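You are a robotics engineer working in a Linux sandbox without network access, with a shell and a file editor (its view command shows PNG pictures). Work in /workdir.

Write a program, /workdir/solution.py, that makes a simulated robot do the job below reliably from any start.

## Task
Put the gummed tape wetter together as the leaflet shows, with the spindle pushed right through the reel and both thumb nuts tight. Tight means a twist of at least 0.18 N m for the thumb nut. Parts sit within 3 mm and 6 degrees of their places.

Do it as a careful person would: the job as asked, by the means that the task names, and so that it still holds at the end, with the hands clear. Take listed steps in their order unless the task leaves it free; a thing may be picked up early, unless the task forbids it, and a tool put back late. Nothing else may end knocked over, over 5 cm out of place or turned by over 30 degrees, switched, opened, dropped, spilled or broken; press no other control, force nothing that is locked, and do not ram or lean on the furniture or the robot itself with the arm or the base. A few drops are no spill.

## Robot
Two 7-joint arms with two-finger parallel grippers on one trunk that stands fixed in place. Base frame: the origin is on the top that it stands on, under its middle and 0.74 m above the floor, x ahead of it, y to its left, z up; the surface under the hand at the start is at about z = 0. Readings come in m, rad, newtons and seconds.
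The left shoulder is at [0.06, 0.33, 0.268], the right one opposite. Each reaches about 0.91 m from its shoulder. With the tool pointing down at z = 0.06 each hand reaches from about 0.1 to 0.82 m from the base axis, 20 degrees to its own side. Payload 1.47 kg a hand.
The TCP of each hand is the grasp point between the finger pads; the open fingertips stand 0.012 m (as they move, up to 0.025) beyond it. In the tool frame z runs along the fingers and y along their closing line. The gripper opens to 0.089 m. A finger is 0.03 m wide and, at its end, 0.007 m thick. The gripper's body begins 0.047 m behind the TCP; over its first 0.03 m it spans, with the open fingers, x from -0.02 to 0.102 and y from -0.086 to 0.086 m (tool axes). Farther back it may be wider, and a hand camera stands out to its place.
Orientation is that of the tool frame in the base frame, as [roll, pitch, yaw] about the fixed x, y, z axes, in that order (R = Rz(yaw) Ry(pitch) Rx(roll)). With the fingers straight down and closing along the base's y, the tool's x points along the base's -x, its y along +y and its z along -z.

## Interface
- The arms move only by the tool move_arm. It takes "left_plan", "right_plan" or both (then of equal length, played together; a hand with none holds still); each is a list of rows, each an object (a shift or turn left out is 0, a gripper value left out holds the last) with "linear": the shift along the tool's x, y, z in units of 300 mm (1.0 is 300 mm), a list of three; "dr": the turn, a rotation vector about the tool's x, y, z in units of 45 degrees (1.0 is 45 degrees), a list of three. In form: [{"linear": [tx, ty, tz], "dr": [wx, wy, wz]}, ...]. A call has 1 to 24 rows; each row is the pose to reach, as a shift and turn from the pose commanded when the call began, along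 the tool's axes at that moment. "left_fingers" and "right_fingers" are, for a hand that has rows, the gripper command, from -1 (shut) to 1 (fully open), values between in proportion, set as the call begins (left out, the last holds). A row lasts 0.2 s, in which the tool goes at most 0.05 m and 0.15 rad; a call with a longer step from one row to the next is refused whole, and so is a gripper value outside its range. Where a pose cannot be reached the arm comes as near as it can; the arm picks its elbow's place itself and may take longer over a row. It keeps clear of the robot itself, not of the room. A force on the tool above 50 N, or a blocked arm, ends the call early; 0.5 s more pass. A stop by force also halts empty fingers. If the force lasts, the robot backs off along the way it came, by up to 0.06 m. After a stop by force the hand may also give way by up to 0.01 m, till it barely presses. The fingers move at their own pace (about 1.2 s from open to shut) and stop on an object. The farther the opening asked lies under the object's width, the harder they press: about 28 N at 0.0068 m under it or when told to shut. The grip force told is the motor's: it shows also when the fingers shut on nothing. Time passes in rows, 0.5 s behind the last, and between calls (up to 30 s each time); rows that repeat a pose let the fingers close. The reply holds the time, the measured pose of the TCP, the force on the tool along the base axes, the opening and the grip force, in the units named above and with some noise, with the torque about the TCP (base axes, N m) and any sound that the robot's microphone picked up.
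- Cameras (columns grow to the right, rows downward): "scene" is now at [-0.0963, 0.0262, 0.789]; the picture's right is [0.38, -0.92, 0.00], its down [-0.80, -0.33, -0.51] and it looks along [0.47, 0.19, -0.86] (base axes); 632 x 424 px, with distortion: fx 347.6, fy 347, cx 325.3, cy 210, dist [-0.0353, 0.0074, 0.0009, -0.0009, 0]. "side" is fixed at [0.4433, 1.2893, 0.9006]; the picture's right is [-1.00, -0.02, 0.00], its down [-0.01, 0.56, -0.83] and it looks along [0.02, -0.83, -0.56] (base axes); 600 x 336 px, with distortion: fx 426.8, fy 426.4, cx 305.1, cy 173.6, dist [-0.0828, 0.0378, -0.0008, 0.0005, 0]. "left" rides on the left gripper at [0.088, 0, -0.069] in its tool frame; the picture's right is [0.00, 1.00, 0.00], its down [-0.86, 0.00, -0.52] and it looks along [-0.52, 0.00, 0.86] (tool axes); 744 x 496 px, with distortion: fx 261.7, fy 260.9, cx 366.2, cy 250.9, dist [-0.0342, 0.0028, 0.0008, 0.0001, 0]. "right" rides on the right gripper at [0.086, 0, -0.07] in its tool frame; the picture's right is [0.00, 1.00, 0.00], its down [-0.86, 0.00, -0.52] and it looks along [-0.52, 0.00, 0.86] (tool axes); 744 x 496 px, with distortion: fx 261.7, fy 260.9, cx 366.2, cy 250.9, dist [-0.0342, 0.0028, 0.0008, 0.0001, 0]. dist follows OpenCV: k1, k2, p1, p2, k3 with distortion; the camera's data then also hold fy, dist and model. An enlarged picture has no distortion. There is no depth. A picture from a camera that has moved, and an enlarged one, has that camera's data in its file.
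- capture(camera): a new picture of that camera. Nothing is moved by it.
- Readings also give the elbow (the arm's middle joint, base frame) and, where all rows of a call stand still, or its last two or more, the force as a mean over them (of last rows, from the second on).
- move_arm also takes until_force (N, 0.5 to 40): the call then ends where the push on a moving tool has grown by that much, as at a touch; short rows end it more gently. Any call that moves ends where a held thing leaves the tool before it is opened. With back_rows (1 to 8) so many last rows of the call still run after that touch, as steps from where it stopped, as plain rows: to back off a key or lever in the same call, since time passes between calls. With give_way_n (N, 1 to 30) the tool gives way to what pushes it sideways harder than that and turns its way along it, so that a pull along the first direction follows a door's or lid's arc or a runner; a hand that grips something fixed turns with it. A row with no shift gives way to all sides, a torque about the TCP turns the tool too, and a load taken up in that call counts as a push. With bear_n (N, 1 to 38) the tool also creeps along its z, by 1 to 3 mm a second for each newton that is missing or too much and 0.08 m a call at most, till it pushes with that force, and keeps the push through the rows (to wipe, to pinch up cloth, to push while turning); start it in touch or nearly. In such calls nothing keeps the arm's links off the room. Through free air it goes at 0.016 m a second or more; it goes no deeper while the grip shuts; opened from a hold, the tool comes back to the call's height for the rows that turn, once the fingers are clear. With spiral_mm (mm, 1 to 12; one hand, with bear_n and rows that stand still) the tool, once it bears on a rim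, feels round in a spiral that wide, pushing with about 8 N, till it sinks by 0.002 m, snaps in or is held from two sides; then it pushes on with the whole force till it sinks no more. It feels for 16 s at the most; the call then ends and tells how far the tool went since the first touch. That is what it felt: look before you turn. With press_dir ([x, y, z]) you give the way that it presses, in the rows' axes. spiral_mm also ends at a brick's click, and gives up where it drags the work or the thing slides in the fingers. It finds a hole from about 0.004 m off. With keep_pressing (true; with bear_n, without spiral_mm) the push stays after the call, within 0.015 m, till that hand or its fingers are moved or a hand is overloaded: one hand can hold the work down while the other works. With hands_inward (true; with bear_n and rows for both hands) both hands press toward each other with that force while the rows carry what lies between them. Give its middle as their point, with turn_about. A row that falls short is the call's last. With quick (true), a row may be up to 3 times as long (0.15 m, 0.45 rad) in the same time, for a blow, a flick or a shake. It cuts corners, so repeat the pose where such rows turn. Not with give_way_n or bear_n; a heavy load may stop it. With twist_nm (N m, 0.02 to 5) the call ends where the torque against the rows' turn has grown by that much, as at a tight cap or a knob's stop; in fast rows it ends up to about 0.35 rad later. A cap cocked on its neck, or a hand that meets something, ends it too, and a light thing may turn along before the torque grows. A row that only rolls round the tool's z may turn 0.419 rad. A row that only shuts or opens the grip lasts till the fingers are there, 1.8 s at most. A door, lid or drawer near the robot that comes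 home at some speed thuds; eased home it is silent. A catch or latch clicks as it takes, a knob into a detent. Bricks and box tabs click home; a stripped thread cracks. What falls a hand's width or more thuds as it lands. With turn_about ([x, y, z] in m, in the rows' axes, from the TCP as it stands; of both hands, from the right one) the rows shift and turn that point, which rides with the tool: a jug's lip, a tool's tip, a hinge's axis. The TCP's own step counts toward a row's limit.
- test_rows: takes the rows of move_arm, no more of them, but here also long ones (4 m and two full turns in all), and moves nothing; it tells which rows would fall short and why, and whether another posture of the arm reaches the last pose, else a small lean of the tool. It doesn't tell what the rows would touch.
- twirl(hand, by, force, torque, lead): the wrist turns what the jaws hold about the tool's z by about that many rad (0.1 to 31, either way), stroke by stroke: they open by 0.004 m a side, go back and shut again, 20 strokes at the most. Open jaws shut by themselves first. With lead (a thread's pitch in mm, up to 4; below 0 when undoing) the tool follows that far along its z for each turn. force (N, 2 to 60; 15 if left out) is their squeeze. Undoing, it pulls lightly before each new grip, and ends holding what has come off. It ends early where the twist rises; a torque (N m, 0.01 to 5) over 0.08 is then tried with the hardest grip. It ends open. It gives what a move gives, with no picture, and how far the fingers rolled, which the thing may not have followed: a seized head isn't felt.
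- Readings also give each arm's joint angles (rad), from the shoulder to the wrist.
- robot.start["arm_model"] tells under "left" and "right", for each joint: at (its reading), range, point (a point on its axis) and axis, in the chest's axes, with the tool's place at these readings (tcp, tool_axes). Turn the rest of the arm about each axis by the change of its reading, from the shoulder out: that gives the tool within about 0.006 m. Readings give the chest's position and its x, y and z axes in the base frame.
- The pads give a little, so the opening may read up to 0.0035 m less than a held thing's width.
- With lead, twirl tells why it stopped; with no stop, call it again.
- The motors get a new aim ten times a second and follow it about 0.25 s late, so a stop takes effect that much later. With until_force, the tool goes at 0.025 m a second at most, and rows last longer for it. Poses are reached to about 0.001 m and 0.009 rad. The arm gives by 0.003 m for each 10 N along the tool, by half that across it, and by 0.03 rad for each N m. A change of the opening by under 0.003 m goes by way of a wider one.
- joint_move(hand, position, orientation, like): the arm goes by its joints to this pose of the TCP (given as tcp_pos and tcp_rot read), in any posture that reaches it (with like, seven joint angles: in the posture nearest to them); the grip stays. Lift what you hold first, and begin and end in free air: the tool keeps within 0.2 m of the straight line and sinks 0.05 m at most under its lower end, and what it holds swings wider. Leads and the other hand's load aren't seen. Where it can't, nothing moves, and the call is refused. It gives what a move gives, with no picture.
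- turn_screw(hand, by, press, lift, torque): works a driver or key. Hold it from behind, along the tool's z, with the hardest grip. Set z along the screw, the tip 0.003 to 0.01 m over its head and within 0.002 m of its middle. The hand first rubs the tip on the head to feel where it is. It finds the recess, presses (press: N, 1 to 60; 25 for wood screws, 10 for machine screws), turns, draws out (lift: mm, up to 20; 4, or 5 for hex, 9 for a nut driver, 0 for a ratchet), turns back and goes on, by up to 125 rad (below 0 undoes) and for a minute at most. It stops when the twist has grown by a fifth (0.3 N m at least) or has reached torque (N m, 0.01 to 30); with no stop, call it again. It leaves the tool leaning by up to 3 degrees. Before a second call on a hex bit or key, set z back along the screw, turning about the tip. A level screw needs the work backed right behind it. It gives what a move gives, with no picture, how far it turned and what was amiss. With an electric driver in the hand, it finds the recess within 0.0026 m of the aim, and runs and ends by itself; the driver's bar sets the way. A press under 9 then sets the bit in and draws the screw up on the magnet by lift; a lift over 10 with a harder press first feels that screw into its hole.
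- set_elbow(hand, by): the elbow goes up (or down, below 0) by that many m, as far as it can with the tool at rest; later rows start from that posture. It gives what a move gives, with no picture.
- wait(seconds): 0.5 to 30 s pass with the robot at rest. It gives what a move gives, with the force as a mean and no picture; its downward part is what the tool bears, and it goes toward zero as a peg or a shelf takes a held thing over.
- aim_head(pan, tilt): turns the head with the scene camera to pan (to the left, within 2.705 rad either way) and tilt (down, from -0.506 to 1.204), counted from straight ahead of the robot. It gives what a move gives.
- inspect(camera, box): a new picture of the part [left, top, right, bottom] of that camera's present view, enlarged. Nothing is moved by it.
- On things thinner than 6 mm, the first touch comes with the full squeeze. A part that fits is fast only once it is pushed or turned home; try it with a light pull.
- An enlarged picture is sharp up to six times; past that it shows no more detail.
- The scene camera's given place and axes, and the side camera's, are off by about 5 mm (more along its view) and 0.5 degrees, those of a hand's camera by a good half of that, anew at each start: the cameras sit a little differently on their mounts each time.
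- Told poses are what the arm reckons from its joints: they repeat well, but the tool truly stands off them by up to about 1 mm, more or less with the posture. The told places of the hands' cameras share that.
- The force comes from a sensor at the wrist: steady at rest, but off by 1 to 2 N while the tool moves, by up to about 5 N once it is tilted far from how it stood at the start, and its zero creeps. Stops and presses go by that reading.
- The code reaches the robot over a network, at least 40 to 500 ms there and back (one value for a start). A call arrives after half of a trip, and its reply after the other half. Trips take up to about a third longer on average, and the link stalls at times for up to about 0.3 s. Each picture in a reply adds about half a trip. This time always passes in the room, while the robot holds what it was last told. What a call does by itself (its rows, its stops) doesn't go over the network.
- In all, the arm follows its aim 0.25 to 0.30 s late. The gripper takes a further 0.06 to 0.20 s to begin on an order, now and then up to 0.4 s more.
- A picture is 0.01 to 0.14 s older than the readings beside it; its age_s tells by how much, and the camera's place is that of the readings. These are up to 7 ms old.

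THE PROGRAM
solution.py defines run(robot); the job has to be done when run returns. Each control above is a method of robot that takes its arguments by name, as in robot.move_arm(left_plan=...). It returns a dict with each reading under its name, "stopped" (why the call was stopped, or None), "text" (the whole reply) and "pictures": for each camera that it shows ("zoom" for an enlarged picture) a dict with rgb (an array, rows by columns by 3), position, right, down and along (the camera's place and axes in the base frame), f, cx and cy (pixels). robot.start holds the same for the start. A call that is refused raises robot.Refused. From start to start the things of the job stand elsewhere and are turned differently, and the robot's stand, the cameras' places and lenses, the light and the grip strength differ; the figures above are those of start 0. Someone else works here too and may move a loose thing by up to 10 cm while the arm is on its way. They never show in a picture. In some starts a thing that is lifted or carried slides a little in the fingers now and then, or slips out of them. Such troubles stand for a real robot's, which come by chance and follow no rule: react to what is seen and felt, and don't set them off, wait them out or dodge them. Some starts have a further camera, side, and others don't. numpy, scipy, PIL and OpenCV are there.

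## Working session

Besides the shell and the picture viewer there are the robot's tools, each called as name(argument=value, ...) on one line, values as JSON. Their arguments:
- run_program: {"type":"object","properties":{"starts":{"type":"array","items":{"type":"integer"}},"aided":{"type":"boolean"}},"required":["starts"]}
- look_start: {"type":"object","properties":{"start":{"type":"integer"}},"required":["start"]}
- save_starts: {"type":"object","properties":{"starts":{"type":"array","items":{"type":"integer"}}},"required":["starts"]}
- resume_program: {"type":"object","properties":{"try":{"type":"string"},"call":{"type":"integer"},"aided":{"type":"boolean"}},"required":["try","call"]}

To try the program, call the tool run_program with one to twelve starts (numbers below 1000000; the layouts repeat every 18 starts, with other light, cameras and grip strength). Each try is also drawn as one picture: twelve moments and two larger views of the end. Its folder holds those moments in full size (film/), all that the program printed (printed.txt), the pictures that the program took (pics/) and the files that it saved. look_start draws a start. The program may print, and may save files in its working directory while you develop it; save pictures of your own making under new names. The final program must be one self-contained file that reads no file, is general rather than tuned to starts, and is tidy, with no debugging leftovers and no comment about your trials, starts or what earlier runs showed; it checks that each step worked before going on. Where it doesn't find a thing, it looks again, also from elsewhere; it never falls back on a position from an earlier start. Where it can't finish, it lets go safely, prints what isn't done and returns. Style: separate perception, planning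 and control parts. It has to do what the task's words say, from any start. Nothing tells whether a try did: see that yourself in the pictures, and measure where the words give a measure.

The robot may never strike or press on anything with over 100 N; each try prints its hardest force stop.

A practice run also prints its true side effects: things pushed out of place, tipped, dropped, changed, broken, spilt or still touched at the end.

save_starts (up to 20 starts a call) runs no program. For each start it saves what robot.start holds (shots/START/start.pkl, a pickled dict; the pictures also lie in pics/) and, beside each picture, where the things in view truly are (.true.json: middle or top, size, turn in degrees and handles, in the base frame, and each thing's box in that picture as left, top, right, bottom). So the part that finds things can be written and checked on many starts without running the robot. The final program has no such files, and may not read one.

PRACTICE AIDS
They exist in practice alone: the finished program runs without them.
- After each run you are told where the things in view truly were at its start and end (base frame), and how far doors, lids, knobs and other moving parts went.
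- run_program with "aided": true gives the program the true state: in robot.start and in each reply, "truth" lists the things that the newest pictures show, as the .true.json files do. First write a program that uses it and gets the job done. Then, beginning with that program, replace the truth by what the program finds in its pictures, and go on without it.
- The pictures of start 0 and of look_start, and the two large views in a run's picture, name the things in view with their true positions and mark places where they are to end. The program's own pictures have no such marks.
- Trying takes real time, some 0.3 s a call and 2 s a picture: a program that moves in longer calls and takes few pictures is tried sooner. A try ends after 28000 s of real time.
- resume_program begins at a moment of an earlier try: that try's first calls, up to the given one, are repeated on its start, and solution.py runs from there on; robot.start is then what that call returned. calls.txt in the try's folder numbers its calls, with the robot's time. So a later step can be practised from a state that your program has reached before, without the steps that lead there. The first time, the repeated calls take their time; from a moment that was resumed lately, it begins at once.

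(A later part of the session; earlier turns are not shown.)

```bash
cd /workdir; ls; cat build.sh; wc -l src/*.py dev/x_dev.py; ls runs | tail -20
```

```text
build.sh
dev
pics
runs
shots
solution.py
src
start0
tmp
#!/bin/bash
# build.sh [final | VERBOSE SAVE [extra files]]
cd /workdir
cat src/*.py > solution.py
if [ "$1" != final ]; then echo -e "\nVERBOSE=${1:-1}\nSAVE=${2:-1}" >> solution.py; cat dev/x_dev.py "${@:3}" >> solution.py; fi
python -c "import ast;ast.parse(open('solution.py').read())" && wc -l solution.py
  169 src/0_head.py
  223 src/1_shapes.py
  223 src/2_fit.py
  189 src/3_find.py
  465 src/4_plan.py
  117 src/5_body.py
  447 src/6_job.py
   79 dev/x_dev.py
 1912 total
011_start5
011_start6
011_start7
011_start8
012_start18
012_start21
013_start19
013_start20
013_start21
013_start22
013_start23
013_start24
013_start25
013_start26
013_start27
013_start28
013_start29
013_start30
014_start31
014_start35
```

```bash
cd /workdir; cat src/6_job.py
```

```text
# =============================================================================================
# Control: moving about, looking, handling, and the job
# =============================================================================================

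@dataclass(eq=False)
class Load:
    hand: str
    thing: Thing
    hold: Hold
    sure: bool = True            # whether the hold is known well enough to fit the part


class Pilot:
    """Takes the arms from place to place, clear of the room and of each other, and minds the load."""

    def __init__(self, body, room):
        self.body, self.room = body, room
        self.load = None
        self.stance = None

    def check(self, stopped):
        """Raises a setback if a move was stopped, or if the load is no longer held as it was."""
        body, load = self.body, self.load
        if load:
            load.thing.place = body.tool(load.hand) @ inv(load.hold.tool)
            if abs(body.opening(load.hand) - load.hold.width) > 2.5 * MM or "left the tool" in (stopped or ""):
                body.call("wait", seconds=2)
                load.hold.width, load.sure = body.opening(load.hand), False
                if load.hold.width > 3 * MM:
                    raise Setback(f"the {load.thing.kind.name} has shifted in the fingers")
                self.room.things.remove(load.thing)
                self.load = None
                raise Surprise(f"the {load.thing.kind.name} has slipped out of the fingers")
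        if stopped:
            raise Surprise(stopped)

    def glide(self, hand, *legs, **options):
        self.check(self.body.glide(hand, *legs, **options))

    def travel(self, hand, posture, tool=None):
        """Takes an arm, with what it holds, to a posture."""
        body, points, skip = self.body, hand_points(round(self.body.opening(hand) / MM)), []
        if self.load and self.load.hand == hand:
            skip = [self.load.thing]
            points = np.vstack([points, apply(inv(self.load.hold.tool), skip[0].kind.shape.hull_points())])
        route = plan_route(self.room, hand, body.posture(hand), posture, points, skip, body.balls(other_hand(hand)))
        for waypoint in route[:-1]:
            self.check(body.swing(hand, waypoint))
        self.check(body.swing(hand, posture, tool))

    def park(self, hand, avoid):
        """Moves an arm away from some balls, if it is near them."""
        if ball_gaps(self.body.balls(hand), avoid).min() > 0.05:
            return
        for posture in plan_parking(self.room, hand, avoid):
            try:
                return self.travel(hand, posture)
            except Surprise:
                raise
            except Setback:
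                continue

    def make_way(self, hand, stances):
        """Parks the other arm if it is near the way of this one through the stances."""
        postures = [self.body.posture(hand), *(p for stance in stances for p in (stance.posture, stance.work_posture))]
        path = np.vstack([np.linspace(a, b, 6) for a, b in zip(postures, postures[1:])])
        self.park(other_hand(hand), self.body.arms[hand].balls(path))

    def stand(self, stance):
        self.stance = stance
        self.make_way(stance.hand, [stance])
        self.travel(stance.hand, stance.posture, stance.ready)


class Scout:
    """Finds out where things are, and keeps the room up to date."""

    def __init__(self, pilot):
        self.pilot, self.body, self.room = pilot, pilot.body, pilot.room
        self.calibrated = set()

    def others(self, thing):
        return [other.body for other in self.room.things if other is not thing and apart(other.place, thing.place) < 0.45]

    def look_over(self, cells, height):
        """Takes pictures with the hands' cameras till each of the cells has been seen well twice."""
        pictures = [self.body.picture(hand) for hand in HANDS]
        views = [view for picture in pictures for view in plan_views(self.room, picture.camera, picture, cells, height)]
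        wanted = 2 - sum(coverage(self.room, picture, cells) for picture in pictures)

        def gain(view):
            stance, shown = view
            novelty = min(1, min(apart(stance.work, picture.tool) for picture in pictures) / 0.15)
            return novelty * shown @ np.maximum(wanted, 0) ** 1.5 / (1 + 0.04 * stance.cost)

        while views and gain(max(views, key=gain)) > min(14, len(cells) / 12):
            stance, _ = views.pop(np.argmax([gain(view) for view in views]))
            with suppress(Setback):
                self.pilot.stand(stance)
                pictures.append(self.body.picture(stance.hand))
                wanted -= coverage(self.room, pictures[-1], cells)
        return pictures

    def confirm(self, thing, pictures):
        """Where the pictures show a known thing: None if they show that it has gone."""
        others = self.others(thing)
        pictures = [p for p in best_pictures(pictures, thing, others) if p.sharpness(thing.place[:3, 3]) > 0.08]
        fit = fit_lying(thing, pictures, others, WIDE_SPANS)
        return thing.place if fit.length < 0.04 else fit.place if fit.support > 0.5 else None

    def take_stock(self, pictures, cells, kinds=STOCK):
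        """Checks the things known among the cells against the pictures, and searches for those that are missing."""
        room, chart = self.room, Chart([Colours(picture) for picture in pictures], cells)
        held = self.pilot.load and self.pilot.load.thing
        for thing in [thing for thing in room.things if not thing.step and thing is not held]:
            if norm(cells[:, :2] - thing.place[:2, 3], axis=1).min() < 0.1:
                place = self.confirm(thing, pictures)
                if thing.kind is FRAME:
                    found = search(chart, FRAME, []) if place is None else Thing(FRAME, place)
                    room.move_frame((found or thing).place)
                elif place is None:
                    room.things.remove(thing)
                else:
                    thing.place = place
        for thing in room.things:
            chart.cover(thing)
        for kind in kinds:
            while len(room.find(kind)) < STOCK[kind] and (found := search(chart, kind, room.things)):
                room.things.append(found)
                chart.cover(found)

    def calibrate(self, hand):
        """Finds how the hand's camera sits on its mount, from views of the frame from several sides."""
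        frame, pictures = self.room.frame, []
        for stance in plan_calibration(self.room, hand, frame.place):
            with suppress(Setback):
                self.pilot.stand(stance)
                pictures.append(self.body.picture(hand))
        fit = fit_edges(FRAME.shape, frame.place, pictures, (0.01, 0.01, 0.0005, 0.002, 0.002, 0.03), WIDE_SPANS,
                        self.others(frame), mount_slack=(0.004, 0.004, 0.008, 0.006, 0.006, 0.006))
        if len(pictures) > 1 and fit.support > 0.55:
            self.body.mounts[hand] = self.body.mounts[hand] @ fit.mount
            self.calibrated.add(hand)
            self.room.move_frame(fit.place)
        return pictures

    def survey(self):
        """Finds the bench and everything on it. The hands stay high till the tall things are known."""
        body, room = self.body, self.room
        pictures = [body.picture(hand) for hand in HANDS] + [body.head_picture(pan, 1.1) for pan in (-1.5, -0.5, 0.5, 1.5)]
        room.set_bench(*find_bench([Colours(picture) for picture in pictures]))
        room.floor = LEAFLET_TOP
        for height in (0.31, 0.36, 0.41):
            pictures = self.look_over(room.spots, height)
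            self.take_stock(pictures, room.spots, (FRAME, LEAFLET))
            if room.find(FRAME) and room.find(LEAFLET):
                break
        if not room.find(FRAME):
            raise Setback("the frame was not found")
        room.floor = REEL_TOP
        pictures += [picture for hand in HANDS for picture in self.calibrate(hand)]
        for picture in pictures:
            picture.place = picture.told @ body.mounts[picture.camera]
        self.take_stock(pictures, room.spots)
        room.floor = 0.0
        if room.missing():
            self.look_again()

    def look_again(self, near=None):
        """Looks at the bench round a point, and then at all of it for as long as something is missing."""
        room = self.room
        areas = [] if near is None else [(room.spots[norm(room.spots[:, :2] - near[:2], axis=1) < 0.22], 0.22)]
        for cells, height in [*areas, (room.spots, 0.31), (room.spots, 0.24)]:
            room.floor = LEAFLET_TOP if LEAFLET in room.missing() else REEL_TOP
            if len(cells):
                self.take_stock(self.look_over(cells, height), cells)
            room.floor = 0.0
            if not room.missing():
                break

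    def sight(self, hand, thing, spans):
        """Takes a close look at a thing that lies somewhere, and notes where exactly."""
        fit = fit_lying(thing, [self.body.close_up(hand, thing.corners())], self.others(thing), spans)
        if fit.support < 0.55:
            self.room.things.remove(thing)
            raise Surprise(f"the {thing.kind.name} is not where it was")
        thing.place = fit.place

    def sight_frame(self, pictures, spans):
        frame = self.room.frame
        fit = fit_edges(FRAME.shape, frame.place, pictures, (0.005, 0.005, 0.001, 0.003, 0.003, 0.02), spans, self.others(frame))
        if fit.support < 0.55:
            raise Surprise("the frame is not where it was")
        self.room.move_frame(fit.place)

    def sight_load(self, step, spans):
        """Looks at the held part and at the frame, and notes where exactly they are."""
        body, load = self.body, self.pilot.load
        thing, tool = load.thing, body.tool(load.hand)
        seat = Thing(thing.kind, step.seat(self.room.frame.place))
        pictures = [body.picture(load.hand), body.close_up(load.hand, np.vstack([thing.corners(), seat.corners()]))]
        fit = fit_held(thing, tool, pictures[1:])
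        if fit.support < 0.5:
            load.sure = False
            raise Setback(f"the {thing.kind.name} is not in the fingers as it was")
        thing.place, load.hold.tool = fit.place, inv(fit.place) @ tool
        self.sight_frame(pictures, spans)

    def sight_seat(self, hand, thing):
        """Looks at a part that was let go in the frame, and tells whether it sits in its place."""
        pictures = [self.body.picture(hand), self.body.close_up(hand, thing.corners())]
        self.sight_frame(pictures, FINE_SPANS)
        fit = fit_lying(thing, pictures[1:], self.others(thing), FINE_SPANS)
        if fit.support < 0.45:
            self.room.things.remove(thing)
            raise Surprise(f"the {thing.kind.name} is not where it was let go")
        seat = thing.step.seat(self.room.frame.place)
        thing.place = fit.place
        axis = 2 if thing.kind is NUT else 1
        return apart(seat, fit.place) < 2.8 * MM and abs(seat[:3, axis] @ fit.place[:3, axis]) > np.cos(5 * DEG)


class Fitter:
    """Picks parts up, sets them down, fits them, and screws the nuts tight."""
    TIGHT = 0.27    # N m, half as much again as is asked

    def __init__(self, scout):
        self.scout, self.pilot, self.body, self.room = scout, scout.pilot, scout.body, scout.room

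    def need_room(self, work, opening, thing):
        if self.room.hand_gaps(work[None], hand_points(round(opening / MM)), [thing])[0] < 0:
            raise Setback(f"there is no room for the hand at the {thing.kind.name}")

    def pick(self, thing, hold, stance):
        body, pilot, hand = self.body, self.pilot, stance.hand
        grip, opening = inv(thing.place) @ stance.work, hold.width + PICK_PLAY
        pilot.stand(stance)
        body.fingers(hand, opening)
        try:
            self.scout.sight(hand, thing, WIDE_SPANS)
            self.need_room(thing.place @ grip, opening, thing)
            pilot.check(body.settle(hand, thing.place @ grip @ pose(-0.035 * Z), stance.work[:3, 2]))
            self.scout.sight(hand, thing, FINE_SPANS)
            work = thing.place @ grip
            pilot.glide(hand, (work @ pose(-0.025 * Z), 0.005), (work, 0.004), until_force=8)
            body.fingers(hand, 0)
            if not -3.5 * MM < body.opening(hand) - hold.width < 2 * MM:
                raise Surprise(f"the fingers did not close on the {thing.kind.name}")
        except Setback:
            body.fingers(hand, opening)
            body.glide(hand, (body.tool(hand) @ pose(-0.06 * Z), 0.015))
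            raise
        tool, step = body.tool(hand), thing.step
        held = squared_hold(inv(thing.place) @ tool, hold.tool, thing.kind)
        pilot.load, thing.step = Load(hand, thing, Hold(held, body.opening(hand))), None
        if step:
            goal = goal_of(step, self.room.frame.place)
            pilot.glide(hand, (shifted(tool, goal.way_out * (goal.travel + CLEAR)), 0.005), until_force=20)
        else:
            lifted = shifted(tool, 0.012 * Z)
            pilot.glide(hand, (lifted, 0.006), (lifted @ pose(-0.08 * Z), 0.025))

    def let_go(self, away):
        """Opens the hand and draws it back along the fingers, then to the given pose."""
        load, self.pilot.load = self.pilot.load, None
        self.body.fingers(load.hand, load.hold.width + PUT_PLAY)
        self.pilot.glide(load.hand, (self.body.tool(load.hand) @ pose(-0.016 * Z), 0.006), (away, 0.03))

    def set_down(self, goal):
        """Lowers the load onto the bench till it is felt to stand, and lets go."""
        load = self.pilot.load
        found = plan_puts(self.room, load.hand, load.thing, load.hold, goal)
        if not found:
            raise Setback(f"the {load.thing.kind.name} cannot be set down there")
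        self.pilot.stand(found[0])
        stopped = self.body.glide(load.hand, (shifted(found[0].work, -0.02 * Z), 0.003), until_force=4)
        self.pilot.check(None)
        self.let_go(shifted(self.body.tool(load.hand), HOVER * Z))
        if not (stopped and load.sure):
            self.room.things.remove(load.thing)
            raise Surprise(f"the {load.thing.kind.name} has to be found again")

    def fit(self, step):
        """Brings the load before its seat, lines it up by sight, and pushes it home."""
        body, pilot, load = self.body, self.pilot, self.pilot.load
        hand, thing = load.hand, load.thing
        goal = goal_of(step, self.room.frame.place)
        found = plan_puts(self.room, hand, thing, load.hold, goal)
        if not found:
            load.sure = False
            raise Setback(f"the {thing.kind.name} cannot be fitted as it is held")
        stance, turn = found[0], thing.kind.alike()[found[0].index]
        pilot.stand(stance)

        def at(depth):
            return shifted(work, goal.way_out * depth)

        try:
            for spans in (WIDE_SPANS, FINE_SPANS):
                self.scout.sight_load(step, spans)
                goal = goal_of(step, self.room.frame.place)
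                work = goal.place @ turn @ load.hold.tool
                self.need_room(work, load.hold.width + PUT_PLAY, thing)
                pilot.check(body.settle(hand, at(goal.travel + 0.007), goal.way_out))
            work = shifted(body.aims[hand], goal.way_out * ((work - body.aims[hand])[:3, 3] @ goal.way_out))
            body.glide(hand, (at(goal.travel - 0.005), 0.002), (at(min(0.005, goal.travel - 0.005)), 0.005),
                       (at(-0.005), 0.0015), until_force=step.push)
            pilot.check(None)
            short = (body.tool(hand) - work)[:3, 3] @ goal.way_out
            print("   short", round(short / MM, 1), body.readings["stopped"], body.force(hand))  # DEV
            if short > (goal.travel + 1.5 * MM if thing.kind is NUT else 3 * MM):
                raise Setback(f"the {thing.kind.name} is caught {short / MM:.0f} mm before its seat")
        except Setback:
            depth = (body.tool(hand) - stance.ready)[:3, 3] @ goal.way_out
            body.glide(hand, (shifted(body.tool(hand), -depth * goal.way_out), 0.008))
            raise
        thing.place, thing.step = goal.place @ turn, step
        if thing.kind is NUT:
            pilot.load = None
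            self.screw_down(hand, thing)
            pilot.load = load
            self.let_go(shifted(body.tool(hand), (goal.travel + CLEAR) * Z))
        else:
            self.let_go(at(goal.travel + CLEAR))
        return self.scout.sight_seat(hand, thing)

    def screw_down(self, hand, nut):
        """Turns a nut that the fingers hold on its stud, stroke by stroke, till it is tight."""
        body, grip = self.body, NUT.grips[0]
        upright = pose(nut.place[:3, 3], Z * yaw_of(body.tool(hand))) @ DOWN @ pose(Z * (grip.depths[0] * MM - finger_reach(grip.width * MM)))
        first, last = plan_strokes(self.room, hand, body.posture(hand), upright, nut, body.balls(other_hand(hand)))
        start = body.aims[hand]
        body.glide(hand, *[(upright @ turned(Z, angle) @ inv(upright) @ start, 0.01) for angle in np.linspace(0, last, 7)[1:]], twist_nm=0.15)
        turned_by, snug = 0.0, False
        print("   strokes", first, last)  # DEV
        for _ in range(80):
            body.fingers(hand, grip.width * MM + PUT_PLAY)
            here = rotvec(inv(upright) @ body.tool(hand))[2]
            self.pilot.glide(hand, (upright @ turned(Z, here), 0.01), (upright @ turned(Z, first), 0.01))
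            zero, force = body.twist(hand), body.force(hand)
            body.fingers(hand, 0)
            if abs(body.opening(hand) - grip.width * MM) > 3 * MM:
                raise Surprise("the thumb nut is not on its stud")
            side = body.force(hand) - force  # DEV
            if not snug:
                snug = bool(body.glide(hand, (upright @ turned(Z, last), 0.01), twist_nm=0.12))
                turned_by += rotvec(inv(upright @ turned(Z, first)) @ body.tool(hand))[2]
                print(f"   stroke {turned_by:.1f} {side} {body.force(hand) - force} {body.twist(hand) - zero:.2f} {body.readings['stopped']}")  # DEV
                if turned_by > 60:
                    break
                continue
            twists = [0.0]
            for angle in np.arange(first + 0.13, min(last, first + 1.5), 0.13):
                self.pilot.glide(hand, (upright @ turned(Z, angle), 0.01))
                twists.append(body.twist(hand) - zero)
                if twists[-1] > self.TIGHT or (len(twists) > 5 and min(twists[-5:]) > 0.21):
                    print("   twists", np.round(twists, 2))  # DEV
                    return
            print("   twists", np.round(twists, 2))  # DEV
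            snug = max(twists) > 0.1
        raise Setback("the thumb nut does not come tight")


class Job:
    """Goes through the leaflet's steps, and tries each again after a setback."""
    TRIES = 10

    def __init__(self, robot):
        self.body = Body(robot)
        self.room = Room(self.body.arms)
        self.pilot = Pilot(self.body, self.room)
        self.scout = Scout(self.pilot)
        self.fitter = Fitter(self.scout)
        self.done = []

    def choose(self, step):
        """The part to take for a step, and the transfer that brings it to its seat or nearer to it."""
        room, goal = self.room, goal_of(step, self.room.frame.place)
        things = [thing for thing in room.things if thing.step is step] or [thing for thing in room.find(step.kind) if not thing.step]
        for plan in (plan_transfer, plan_relay):
            options = [(thing, transfer) for thing in things if (transfer := plan(room, thing, goal))]
            if options:
                return min(options, key=lambda option: option[1].cost)
        raise Surprise(f"there is no way to take the {step.kind.name}" if things else f"the {step.kind.name} was not found")

    def put_aside(self):
        load = self.pilot.load
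        for goal in islice(free_goals(self.room, load.thing, load.thing.place[:3, 3]), 40):
            if plan_puts(self.room, load.hand, load.thing, load.hold, goal):
                return self.fitter.set_down(goal)
        raise Setback(f"there is no place for the {load.thing.kind.name}")

    def advance(self, step):
        """Takes the next action toward a step, and tells whether the step is done with it."""
        if self.pilot.load and not self.pilot.load.sure:
            return self.put_aside()
        if not self.pilot.load:
            thing, transfer = self.choose(step)
            print("==", step.kind.name, transfer.pick.hand, round(transfer.cost, 1), "" if transfer.goal.step else "relay")  # DEV
            self.pilot.make_way(transfer.pick.hand, [transfer.pick, transfer.put])
            self.fitter.pick(thing, transfer.hold, transfer.pick)
            if not transfer.goal.step:
                return self.fitter.set_down(transfer.goal)
        return self.fitter.fit(step)

    def do(self, step):
        self.room.shunned.clear()
        for _ in range(self.TRIES):
            try:
                if self.advance(step):
                    return True
            except Setback as setback:
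                print(f"Setback: {setback}.")
                stance = self.pilot.stance
                self.room.shunned.append(stance)
                if isinstance(setback, Surprise):
                    self.scout.look_again(self.body.tool(stance.hand)[:3, 3])
        return False

    def withdraw(self):
        """Sets down whatever is still held, and takes both hands clear of the work."""
        for _ in range(3):
            with suppress(Setback):
                if self.pilot.load:
                    self.put_aside()
        for hand, frame in product(HANDS, self.room.find(FRAME)):
            with suppress(Setback):
                self.pilot.park(hand, np.array([(*frame.place[:3, 3], 0.22)]))

    def run(self):
        try:
            self.scout.survey()
            for step in STEPS:
                if not self.do(step):
                    break
                self.done.append(step)
        except Setback as setback:
            print(f"Setback: {setback}.")
        self.withdraw()
        left = [step.kind.name for step in STEPS[len(self.done):]]
        print(f"Not done: {', '.join(left)}." if left else "The tape wetter is together, and both thumb nuts are tight.")


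def run(robot):
    Job(robot).run()
```

```bash
cd /workdir; cat src/0_head.py src/1_shapes.py
```

```text
"""Puts the gummed tape wetter together as its leaflet shows.

The file has five parts: geometry, the shapes of things, perception, planning and control.
Poses are 4 x 4 matrices in the base frame, lengths are in metres, except that shapes are
drawn in millimetres.
"""
from contextlib import suppress
from dataclasses import dataclass, replace
from functools import lru_cache
from itertools import islice, product

import cv2
import numpy as np
from numpy.linalg import inv, norm
from scipy.spatial import cKDTree
from scipy.spatial.transform import Rotation

MM = 0.001
DEG = np.pi / 180
HANDS = ("left", "right")
X, Y, Z = np.eye(3)


class Setback(Exception):
    """Something did not work out; it may be tried again in another way."""


class Surprise(Setback):
    """The room is not as it was thought to be; it has to be looked at again."""


# =============================================================================================
# Geometry
# =============================================================================================

def pose(position=(0, 0, 0), turn=(0, 0, 0)):
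    """The pose at a position, turned by a rotation vector."""
    result = np.eye(4)
    result[:3, :3] = cv2.Rodrigues(np.asarray(turn, float))[0]
    result[:3, 3] = position
    return result


def turned(axis, angle):
    return pose(turn=np.asarray(axis) * angle)


def shifted(place, by):
    """A pose moved along the base axes."""
    return pose(by) @ place


def apply(place, points):
    return np.asarray(points) @ place[:3, :3].T + place[:3, 3]


def rotvec(place):
    return Rotation.from_matrix(place[:3, :3]).as_rotvec()


def yaw_of(place):
    return np.arctan2(-place[0, 1], place[1, 1])


def unit(vectors):
    return vectors / (norm(vectors, axis=-1, keepdims=True) + 1e-12)


def angle_between(a, b):
    return np.arccos(np.clip(unit(a) @ unit(b), -1, 1))


def apart(a, b):
    return norm(a[:3, 3] - b[:3, 3])


def grid(*axes):
    """All combinations of the given values, one to a row."""
    return np.stack(np.meshgrid(*axes, indexing="ij"), -1).reshape(-1, len(axes)).astype(float)


class Shape:
    """A rigid body: convex solids that hide and obstruct, and the edges that pictures show of it."""

    def __init__(self):
        self.normals, self.offsets, self.firsts = np.zeros((0, 3)), np.zeros(0), []
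        self.corners = []
        self.edges = np.zeros((0, 2, 3))
        self.cones = []

    def solid(self, normals, offsets, corners):
        self.firsts.append(len(self.offsets))
        self.normals = np.vstack([self.normals, normals])
        self.offsets = np.r_[self.offsets, np.asarray(offsets) * MM]
        self.corners.append(np.asarray(corners) * MM)
        return self

    def line(self, points, closed=False):
        points = np.asarray(points, float) * MM
        edges = np.stack([points, np.roll(points, -1, 0)], 1)
        self.edges = np.vstack([self.edges, edges if closed else edges[:-1]])
        return self

    def ring(self, centre, radius, axis, sides=24):
        angles = np.arange(sides) * 2 * np.pi / sides
        across = np.cross(axis, X)
        return self.line(centre + radius * (np.outer(np.cos(angles), X) + np.outer(np.sin(angles), across)), True)

    def box(self, xs, ys, zs, edges=True):
        low, high = np.sort([xs, ys, zs], 1).T
        if edges:
            plan = [(xs[0], ys[0]), (xs[1], ys[0]), (xs[1], ys[1]), (xs[0], ys[1])]
            for z in zs:
                self.line([(x, y, z) for x, y in plan], True)
            for x, y in plan:
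                self.line([(x, y, z) for z in zs])
        return self.solid(np.vstack([np.eye(3), -np.eye(3)]), np.r_[high, -low], grid(xs, ys, zs))

    def revolve(self, profile, centre=(0, 0, 0), axis=Y, sides=24):
        """A turned body from (station along the axis, radius) pairs."""
        centre = np.asarray(centre, float)
        angles = np.arange(sides) * 2 * np.pi / sides
        radial = np.outer(np.cos(angles), X) + np.outer(np.sin(angles), np.cross(axis, X))
        for station, radius in profile:
            self.ring(centre + station * axis, radius, axis, sides)
        for (s0, r0), (s1, r1) in zip(profile, profile[1:]):
            if s1 > s0:
                ends = centre + s0 * axis, centre + s1 * axis
                rims = ends[0] + r0 * radial, ends[1] + r1 * radial
                normals = unit(radial - axis * (r1 - r0) / (s1 - s0))
                offsets = np.r_[(normals * rims[0]).sum(1), -ends[0] @ axis, ends[1] @ axis]
                self.solid(np.vstack([normals, -axis, axis]), offsets, np.vstack(rims))
                self.cones.append((ends[0] * MM, r0 * MM, ends[1] * MM, r1 * MM))
        return self

    def outline(self, eye, step):
        """Points on the edges and on the limbs of turned surfaces, with their directions."""
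        edges = [self.edges]
        for start, r0, end, r1 in self.cones:
            axis = unit(end - start)
            along = (eye - start) @ axis
            outward = eye - start - along * axis
            cosine = (r0 + (r1 - r0) * along / norm(end - start)) / (norm(outward) + 1e-9)
            if abs(cosine) < 1:
                for sine in np.sqrt(1 - cosine ** 2) * np.array([-1, 1]):
                    radial = cosine * unit(outward) + sine * np.cross(axis, unit(outward))
                    edges.append([[start + r0 * radial, end + r1 * radial]])
        edges = np.vstack(edges)
        spans = edges[:, 1] - edges[:, 0]
        ends = np.cumsum(norm(spans, axis=1))
        stations = np.arange(step / 2, ends[-1], step)
        index = np.searchsorted(ends, stations)
        directions = unit(spans[index])
        return edges[index, 1] - directions * (ends[index] - stations)[:, None], directions

    def hides(self, points, eye, grow=0.0):
        """Which points lie behind or inside a solid, seen from the eye."""
        closing = (eye - points) @ self.normals.T + 1e-12
        crossing = (self.offsets + grow - points @ self.normals.T) / closing
        enter = np.maximum.reduceat(np.where(closing < 0, crossing, 0), self.firsts, 1)
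        leave = np.minimum.reduceat(np.where(closing > 0, crossing, 1), self.firsts, 1)
        return (np.maximum(enter, 0) < np.minimum(leave, 1)).any(1)

    def distance(self, points):
        """A lower bound of each point's distance from the body, negative inside it."""
        return np.maximum.reduceat(points @ self.normals.T - self.offsets, self.firsts, 1).min(1)

    def hull_points(self):
        return np.vstack(self.corners)


# =============================================================================================
# The shapes of things (millimetres)
# =============================================================================================
# The frame's origin lies under its middle, with x from the reel toward the tear bar. The parts
# have their origins in their middles, and whatever is round has its axis along y.

REEL_X, BORE_Z, CHEEK_Y = -110.2, 75.0, 14.0
SLOTS = ((-12.0, 55.6), (40.0, 37.7), (92.0, 55.6))
FLOOR_Z, WALL_Z = 12.0, 85.6
BED_X, BED_Z, STUD_Y, STUD_Z = 147.0, 49.5, 31.0, 65.0
SHOULDER_Y, AXLE_R = 2.6, 3.8


def frame_shape():
    shape = Shape().box((-174.6, 174.6), (-49.6, 49.6), (0.5, FLOOR_Z))
    shape.box((BED_X - 9.8, BED_X + 9.8), (-18, 18), (FLOOR_Z, 47.4))
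    profile = [(-32, FLOOR_Z), (-32, WALL_Z - 3.5), (-28.5, WALL_Z)]
    for x, z in SLOTS:
        profile += [(x - 8.1, WALL_Z), (x - 4.55, WALL_Z - 3.5), (x - 4.55, z),
                    (x + 4.55, z), (x + 4.55, WALL_Z - 3.5), (x + 8.1, WALL_Z)]
    profile += [(104.3, WALL_Z), (107.8, WALL_Z - 3.5), (107.8, FLOOR_Z)]
    cheek = [(-26, FLOOR_Z), (-26, 92), (-24.8, 94.8), (-22, 96), (22, 96), (24.8, 94.8), (26, 92), (26, FLOOR_Z)]
    for side in (-1, 1):
        for y in (10 * side, CHEEK_Y * side):
            shape.line([(REEL_X + x, y, z) for x, z in cheek], True)
            shape.ring((REEL_X, y, BORE_Z), 9.8, Y)
        shape.box((REEL_X - 26, REEL_X + 26), (10 * side, CHEEK_Y * side), (0, 96), False)
        shape.box((REEL_X + 31.2 * side, REEL_X + 42.8 * side), (-9.7, 9.7), (FLOOR_Z, 19.4))
        wall = 23.4 * side, 28.2 * side
        for y in wall:
            shape.line([(x, y, z) for x, z in profile], True)
        start = -32
        for x, z in SLOTS:
            shape.box((start, x - 4.55), wall, (0, WALL_Z), False).box((x - 6, x + 6), wall, (0, z), False)
            start = x + 4.55
        shape.box((start, 107.8), wall, (0, WALL_Z), False)
        shape.box((BED_X - 11.7, BED_X + 11.7), (18.2 * side, 43.8 * side), (FLOOR_Z, BED_Z))
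        shape.revolve([(BED_Z, 3), (STUD_Z - 1, 3), (STUD_Z, 2)], (BED_X, STUD_Y * side, 0), Z, 12)
    return shape


def roller_shape(radius):
    half = [(16.3, radius), (17, radius - 0.7), (17, 6), (20.5, 6), (22.4, AXLE_R), (34, AXLE_R)]
    return Shape().revolve([(-y, r) for y, r in half[::-1]] + half)


def reel_shape():
    return Shape().revolve([(-8, 60), (8, 60)], sides=64).ring((0, -8, 0), 11.2, Y).ring((0, 8, 0), 11.2, Y)


def spindle_shape():
    return Shape().revolve([(-46, 10.3), (-44, 12.3), (SHOULDER_Y, 12.3), (SHOULDER_Y, 9.3), (35.6, 9.3), (46, 5)])


def trough_shape():
    shape = Shape().box((-27, 27), (-21.5, 21.5), (-11, -9), False)
    for x, y, z in ((27.9, 22.5, 10.3), (25.4, 20, 10.3), (27.9, 22.5, -10)):
        shape.line([(sx * (x - a), sy * (y - 3 + a), z) for sx, sy, cuts in
                    ((1, 1, (0, 3)), (-1, 1, (3, 0)), (-1, -1, (0, 3)), (1, -1, (3, 0))) for a in cuts], True)
    for side in (-1, 1):
        shape.box((25.4 * side, 27.9 * side), (-20, 20), (-10, 10.3), False)
        shape.box((-25.4, 25.4), (20 * side, 22.5 * side), (-10, 10.3), False)
    return shape


def bar_shape():
    shape = Shape().box((-12, 12), (-45, 45), (-4.5, 4.5))
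    for y, z in product((-STUD_Y, STUD_Y), (-4.5, 4.5)):
        shape.ring((0, y, z), 3.8, Z)
    return shape


def nut_shape():
    shape = Shape().revolve([(-7.5, 7), (-2.6, 7), (-2.6, 12.6), (7.5, 12.6)], axis=Z)
    shape.edges, shape.cones = shape.edges[:0], []
    for z, radius in ((7.5, 12.85), (7.5, 3.35), (-2.6, 12.85), (-7.5, 3.35)):
        shape.ring((0, 0, z), radius, Z)
    return shape


def leaflet_shape():
    foot, top = (-95, 1), (50, 265)
    corners = [(x, *foot) for x in (-210, 210)] + [(x, *top) for x in (210, -210)]
    front = unit(np.array([0, foot[1] - top[1], top[0] - foot[0]]))
    shape = Shape().line(corners, True)
    return shape.solid([X, -X, Y, Z, -Z, front], [210, 210, 96.5, 265, 0, front @ corners[0]], corners)


def holder_shape():
    return Shape().box((-95, 95), (-55, 55), (0.5, 8)).box((-60, 10), (10, 18), (8, 40)).box((-60, 10), (-18, -10), (8, 40))


def rack_shape():
    shape = Shape().box((-112, 112), (-35, 35), (0.5, 6))
    return shape.box((-110, 110), (23.5, 30), (6, 36)).box((-110, 110), (-30, -23.5), (6, 36))


def finger_reach(opening):
    """How far the fingertips stand beyond the TCP; the linkage pushes them out as they shut."""
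    return 0.012 + 0.055 * (np.sqrt(1 - ((opening / 2 - 0.009) / 0.055) ** 2) - 0.764)


@lru_cache(None)
def hand_shape(opening_mm):
    """The gripper in the tool frame, without its camera."""
    tip = finger_reach(opening_mm * MM) / MM
    shape = Shape().box((-26, 33), (-53, 53), (-80, -46)).box((-38, 38), (-53, 53), (-185, -80))
    shape.box((-58, -30), (-16, 16), (-121, -81))
    for side in (-1, 1):
        def across(near, far):
            return side * (opening_mm / 2 + near), side * (opening_mm / 2 + far)
        shape.box((-15.5, 15.5), across(0, 7.5), (tip - 11, tip))
        shape.box((-16, 16), across(0, 14), (tip - 41, tip - 11))
        shape.box((-15, 15), across(3, 22), (tip - 53, tip - 41))
        shape.box((-15, 15), across(3, 37), (tip - 63, tip - 53))
        shape.box((-14, 14), across(3, 53 - opening_mm / 9), (tip - 90, tip - 63))
    return shape


CAMERA_BODY = Shape().box((75, 112), (-17, 17), (-100, -62)).box((38, 80), (-7, 7), (-128, -92))
POST = Shape().revolve([(0, 52), (40, 52)], axis=Z).box((-100, 73), (-32, 32), (40, 112))
POLE = np.linspace((0, 0, 0.1, 0.022), (-0.17, 0, 0.75, 0.022), 24)    # as balls: x, y, z, radius
DOWN = np.diag([-1.0, 1.0, -1.0, 1.0])


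@dataclass(frozen=True)
class Grip:
    """A way to take a part from above (millimetres and degrees)."""
    width: float                 # between the fingers
    depths: tuple                # how far the fingertips may go past the part's origin, the best first
    turn: float = 90             # of the closing line from the part's y
    along: float = 0             # where along the part's y

    def tool(self, pitch, depth, height):
        """The tool's pose in the part's frame. A leaning finger grips by its lower corner, clear of the bench."""
        aside = pitch / 4.5 if abs(pitch) > 12 and not self.along else 0
        depth = min(depth, (height / MM - 2 - (15.5 - abs(aside)) * np.sin(abs(pitch) * DEG)) / np.cos(pitch * DEG))
        return pose(Y * self.along * MM, Z * self.turn * DEG) @ DOWN @ turned(Y, pitch * DEG) \
            @ pose((aside * MM, 0, depth * MM - finger_reach(self.width * MM)))


@dataclass(frozen=True, eq=False)
class Kind:
    """A kind of thing and, for a part, the ways to hold it."""
    name: str
    shape: Shape
    rest: float = 0.0            # height of its origin as it lies on the bench
    grips: tuple = ()            # the first is for fitting it, the others for getting it out of a tight spot
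    flips: tuple = (0, 180)      # turns about the upright that leave it the same
    rolls: tuple = (0,)          # turns about its axis that are worth trying

    def alike(self):
        """The turns that leave the part the same."""
        return np.array([turned(Z, flip * DEG) @ turned(Y, roll * DEG) for flip in self.flips for roll in self.rolls])


def roller_kind(name, radius, depths):
    grips = (Grip(2 * radius, depths), Grip(68, (4,), 0), Grip(2 * AXLE_R, (4,), 90, 39), Grip(2 * AXLE_R, (4,), 90, -39))
    return Kind(name, roller_shape(radius), radius * MM, grips, rolls=LEANS)


LEANS = (0, -6, 6, -12, 12, -20, 20, -30, 30)
FRAME = Kind("frame", frame_shape())
LEAFLET = Kind("leaflet", leaflet_shape())
HOLDER = Kind("reel holder", holder_shape())
RACK = Kind("roller rack", rack_shape())
BUNDLE = Kind("bundle", Shape().box((-119, 119), (-36, 36), (0.5, 32)))
REEL = Kind("reel", reel_shape(), 0.060, (Grip(16, (-33, -38), 0),), rolls=LEANS)
SPINDLE = Kind("spindle", spindle_shape(), 0.0125, (Grip(24.6, (8, 4), 90, -25), Grip(18.6, (5,), 90, 21)), (0,), LEANS)
TROUGH = Kind("trough", trough_shape(), 0.011, (Grip(55.5, (2, -2)), Grip(45, (2, -2), 0)))
WETTING = roller_kind("wetting roller", 20, (5, 4))
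PRESSURE = roller_kind("pressure roller", 12, (7, 4))
GUIDE = roller_kind("guide roller", 9, (6, 4))
BAR = Kind("tear bar", bar_shape(), 0.0045, (Grip(24, (2.5, -0.5)), Grip(24, (2.5,), 90, 33), Grip(24, (2.5,), 90, -33)))
NUT = Kind("thumb nut", nut_shape(), 0.0075, (Grip(25.5, (4, 2), 0),), tuple(range(0, 360, 30)))


@dataclass(frozen=True, eq=False)
class Step:
    """A step of the leaflet: a part, where it sits in the frame, and how it gets there."""
    kind: Kind
    at: tuple
    travel: float                # how far it goes in after the first touch is possible
    way_out: tuple = (0, 0, 1)
    push: float = 6.0            # N, at which it counts as stopped

    def seat(self, frame):
        return frame @ pose(np.array(self.at) * MM)


STEPS = (
    Step(REEL, (REEL_X, 0, FLOOR_Z + 60), 84),
    Step(SPINDLE, (REEL_X, -CHEEK_Y - SHOULDER_Y, BORE_Z), 43.5, (0, -1, 0), 12),
    Step(TROUGH, (SLOTS[1][0], 0, FLOOR_Z + 11), 74),
    Step(WETTING, (SLOTS[1][0], 0, SLOTS[1][1] + AXLE_R), 50),
    Step(PRESSURE, (SLOTS[1][0], 0, SLOTS[1][1] + AXLE_R + 32), 18),
    Step(GUIDE, (SLOTS[0][0], 0, SLOTS[0][1] + AXLE_R), 32),
    Step(GUIDE, (SLOTS[2][0], 0, SLOTS[2][1] + AXLE_R), 32),
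    Step(BAR, (BED_X, 0, BED_Z + 4.5), 15.5),
    Step(NUT, (BED_X, -STUD_Y, BED_Z + 16.5), 6.5),
    Step(NUT, (BED_X, STUD_Y, BED_Z + 16.5), 6.5),
)


LEAFLET_TOP, REEL_TOP = 0.27, 0.13    # m: the tallest thing on the bench, and the next
STOCK = {FRAME: 1, LEAFLET: 1, HOLDER: 1, RACK: 1, BUNDLE: 1, REEL: 1,
         TROUGH: 1, SPINDLE: 1, BAR: 1, WETTING: 1, PRESSURE: 1, GUIDE: 2, NUT: 2}


@dataclass(eq=False)
class Thing:
    kind: Kind
    place: np.ndarray
    step: Step = None            # the step that has put it into the frame

    @property
    def body(self):
        return self.kind.shape, self.place

    def corners(self):
        return apply(self.place, self.kind.shape.hull_points())
```

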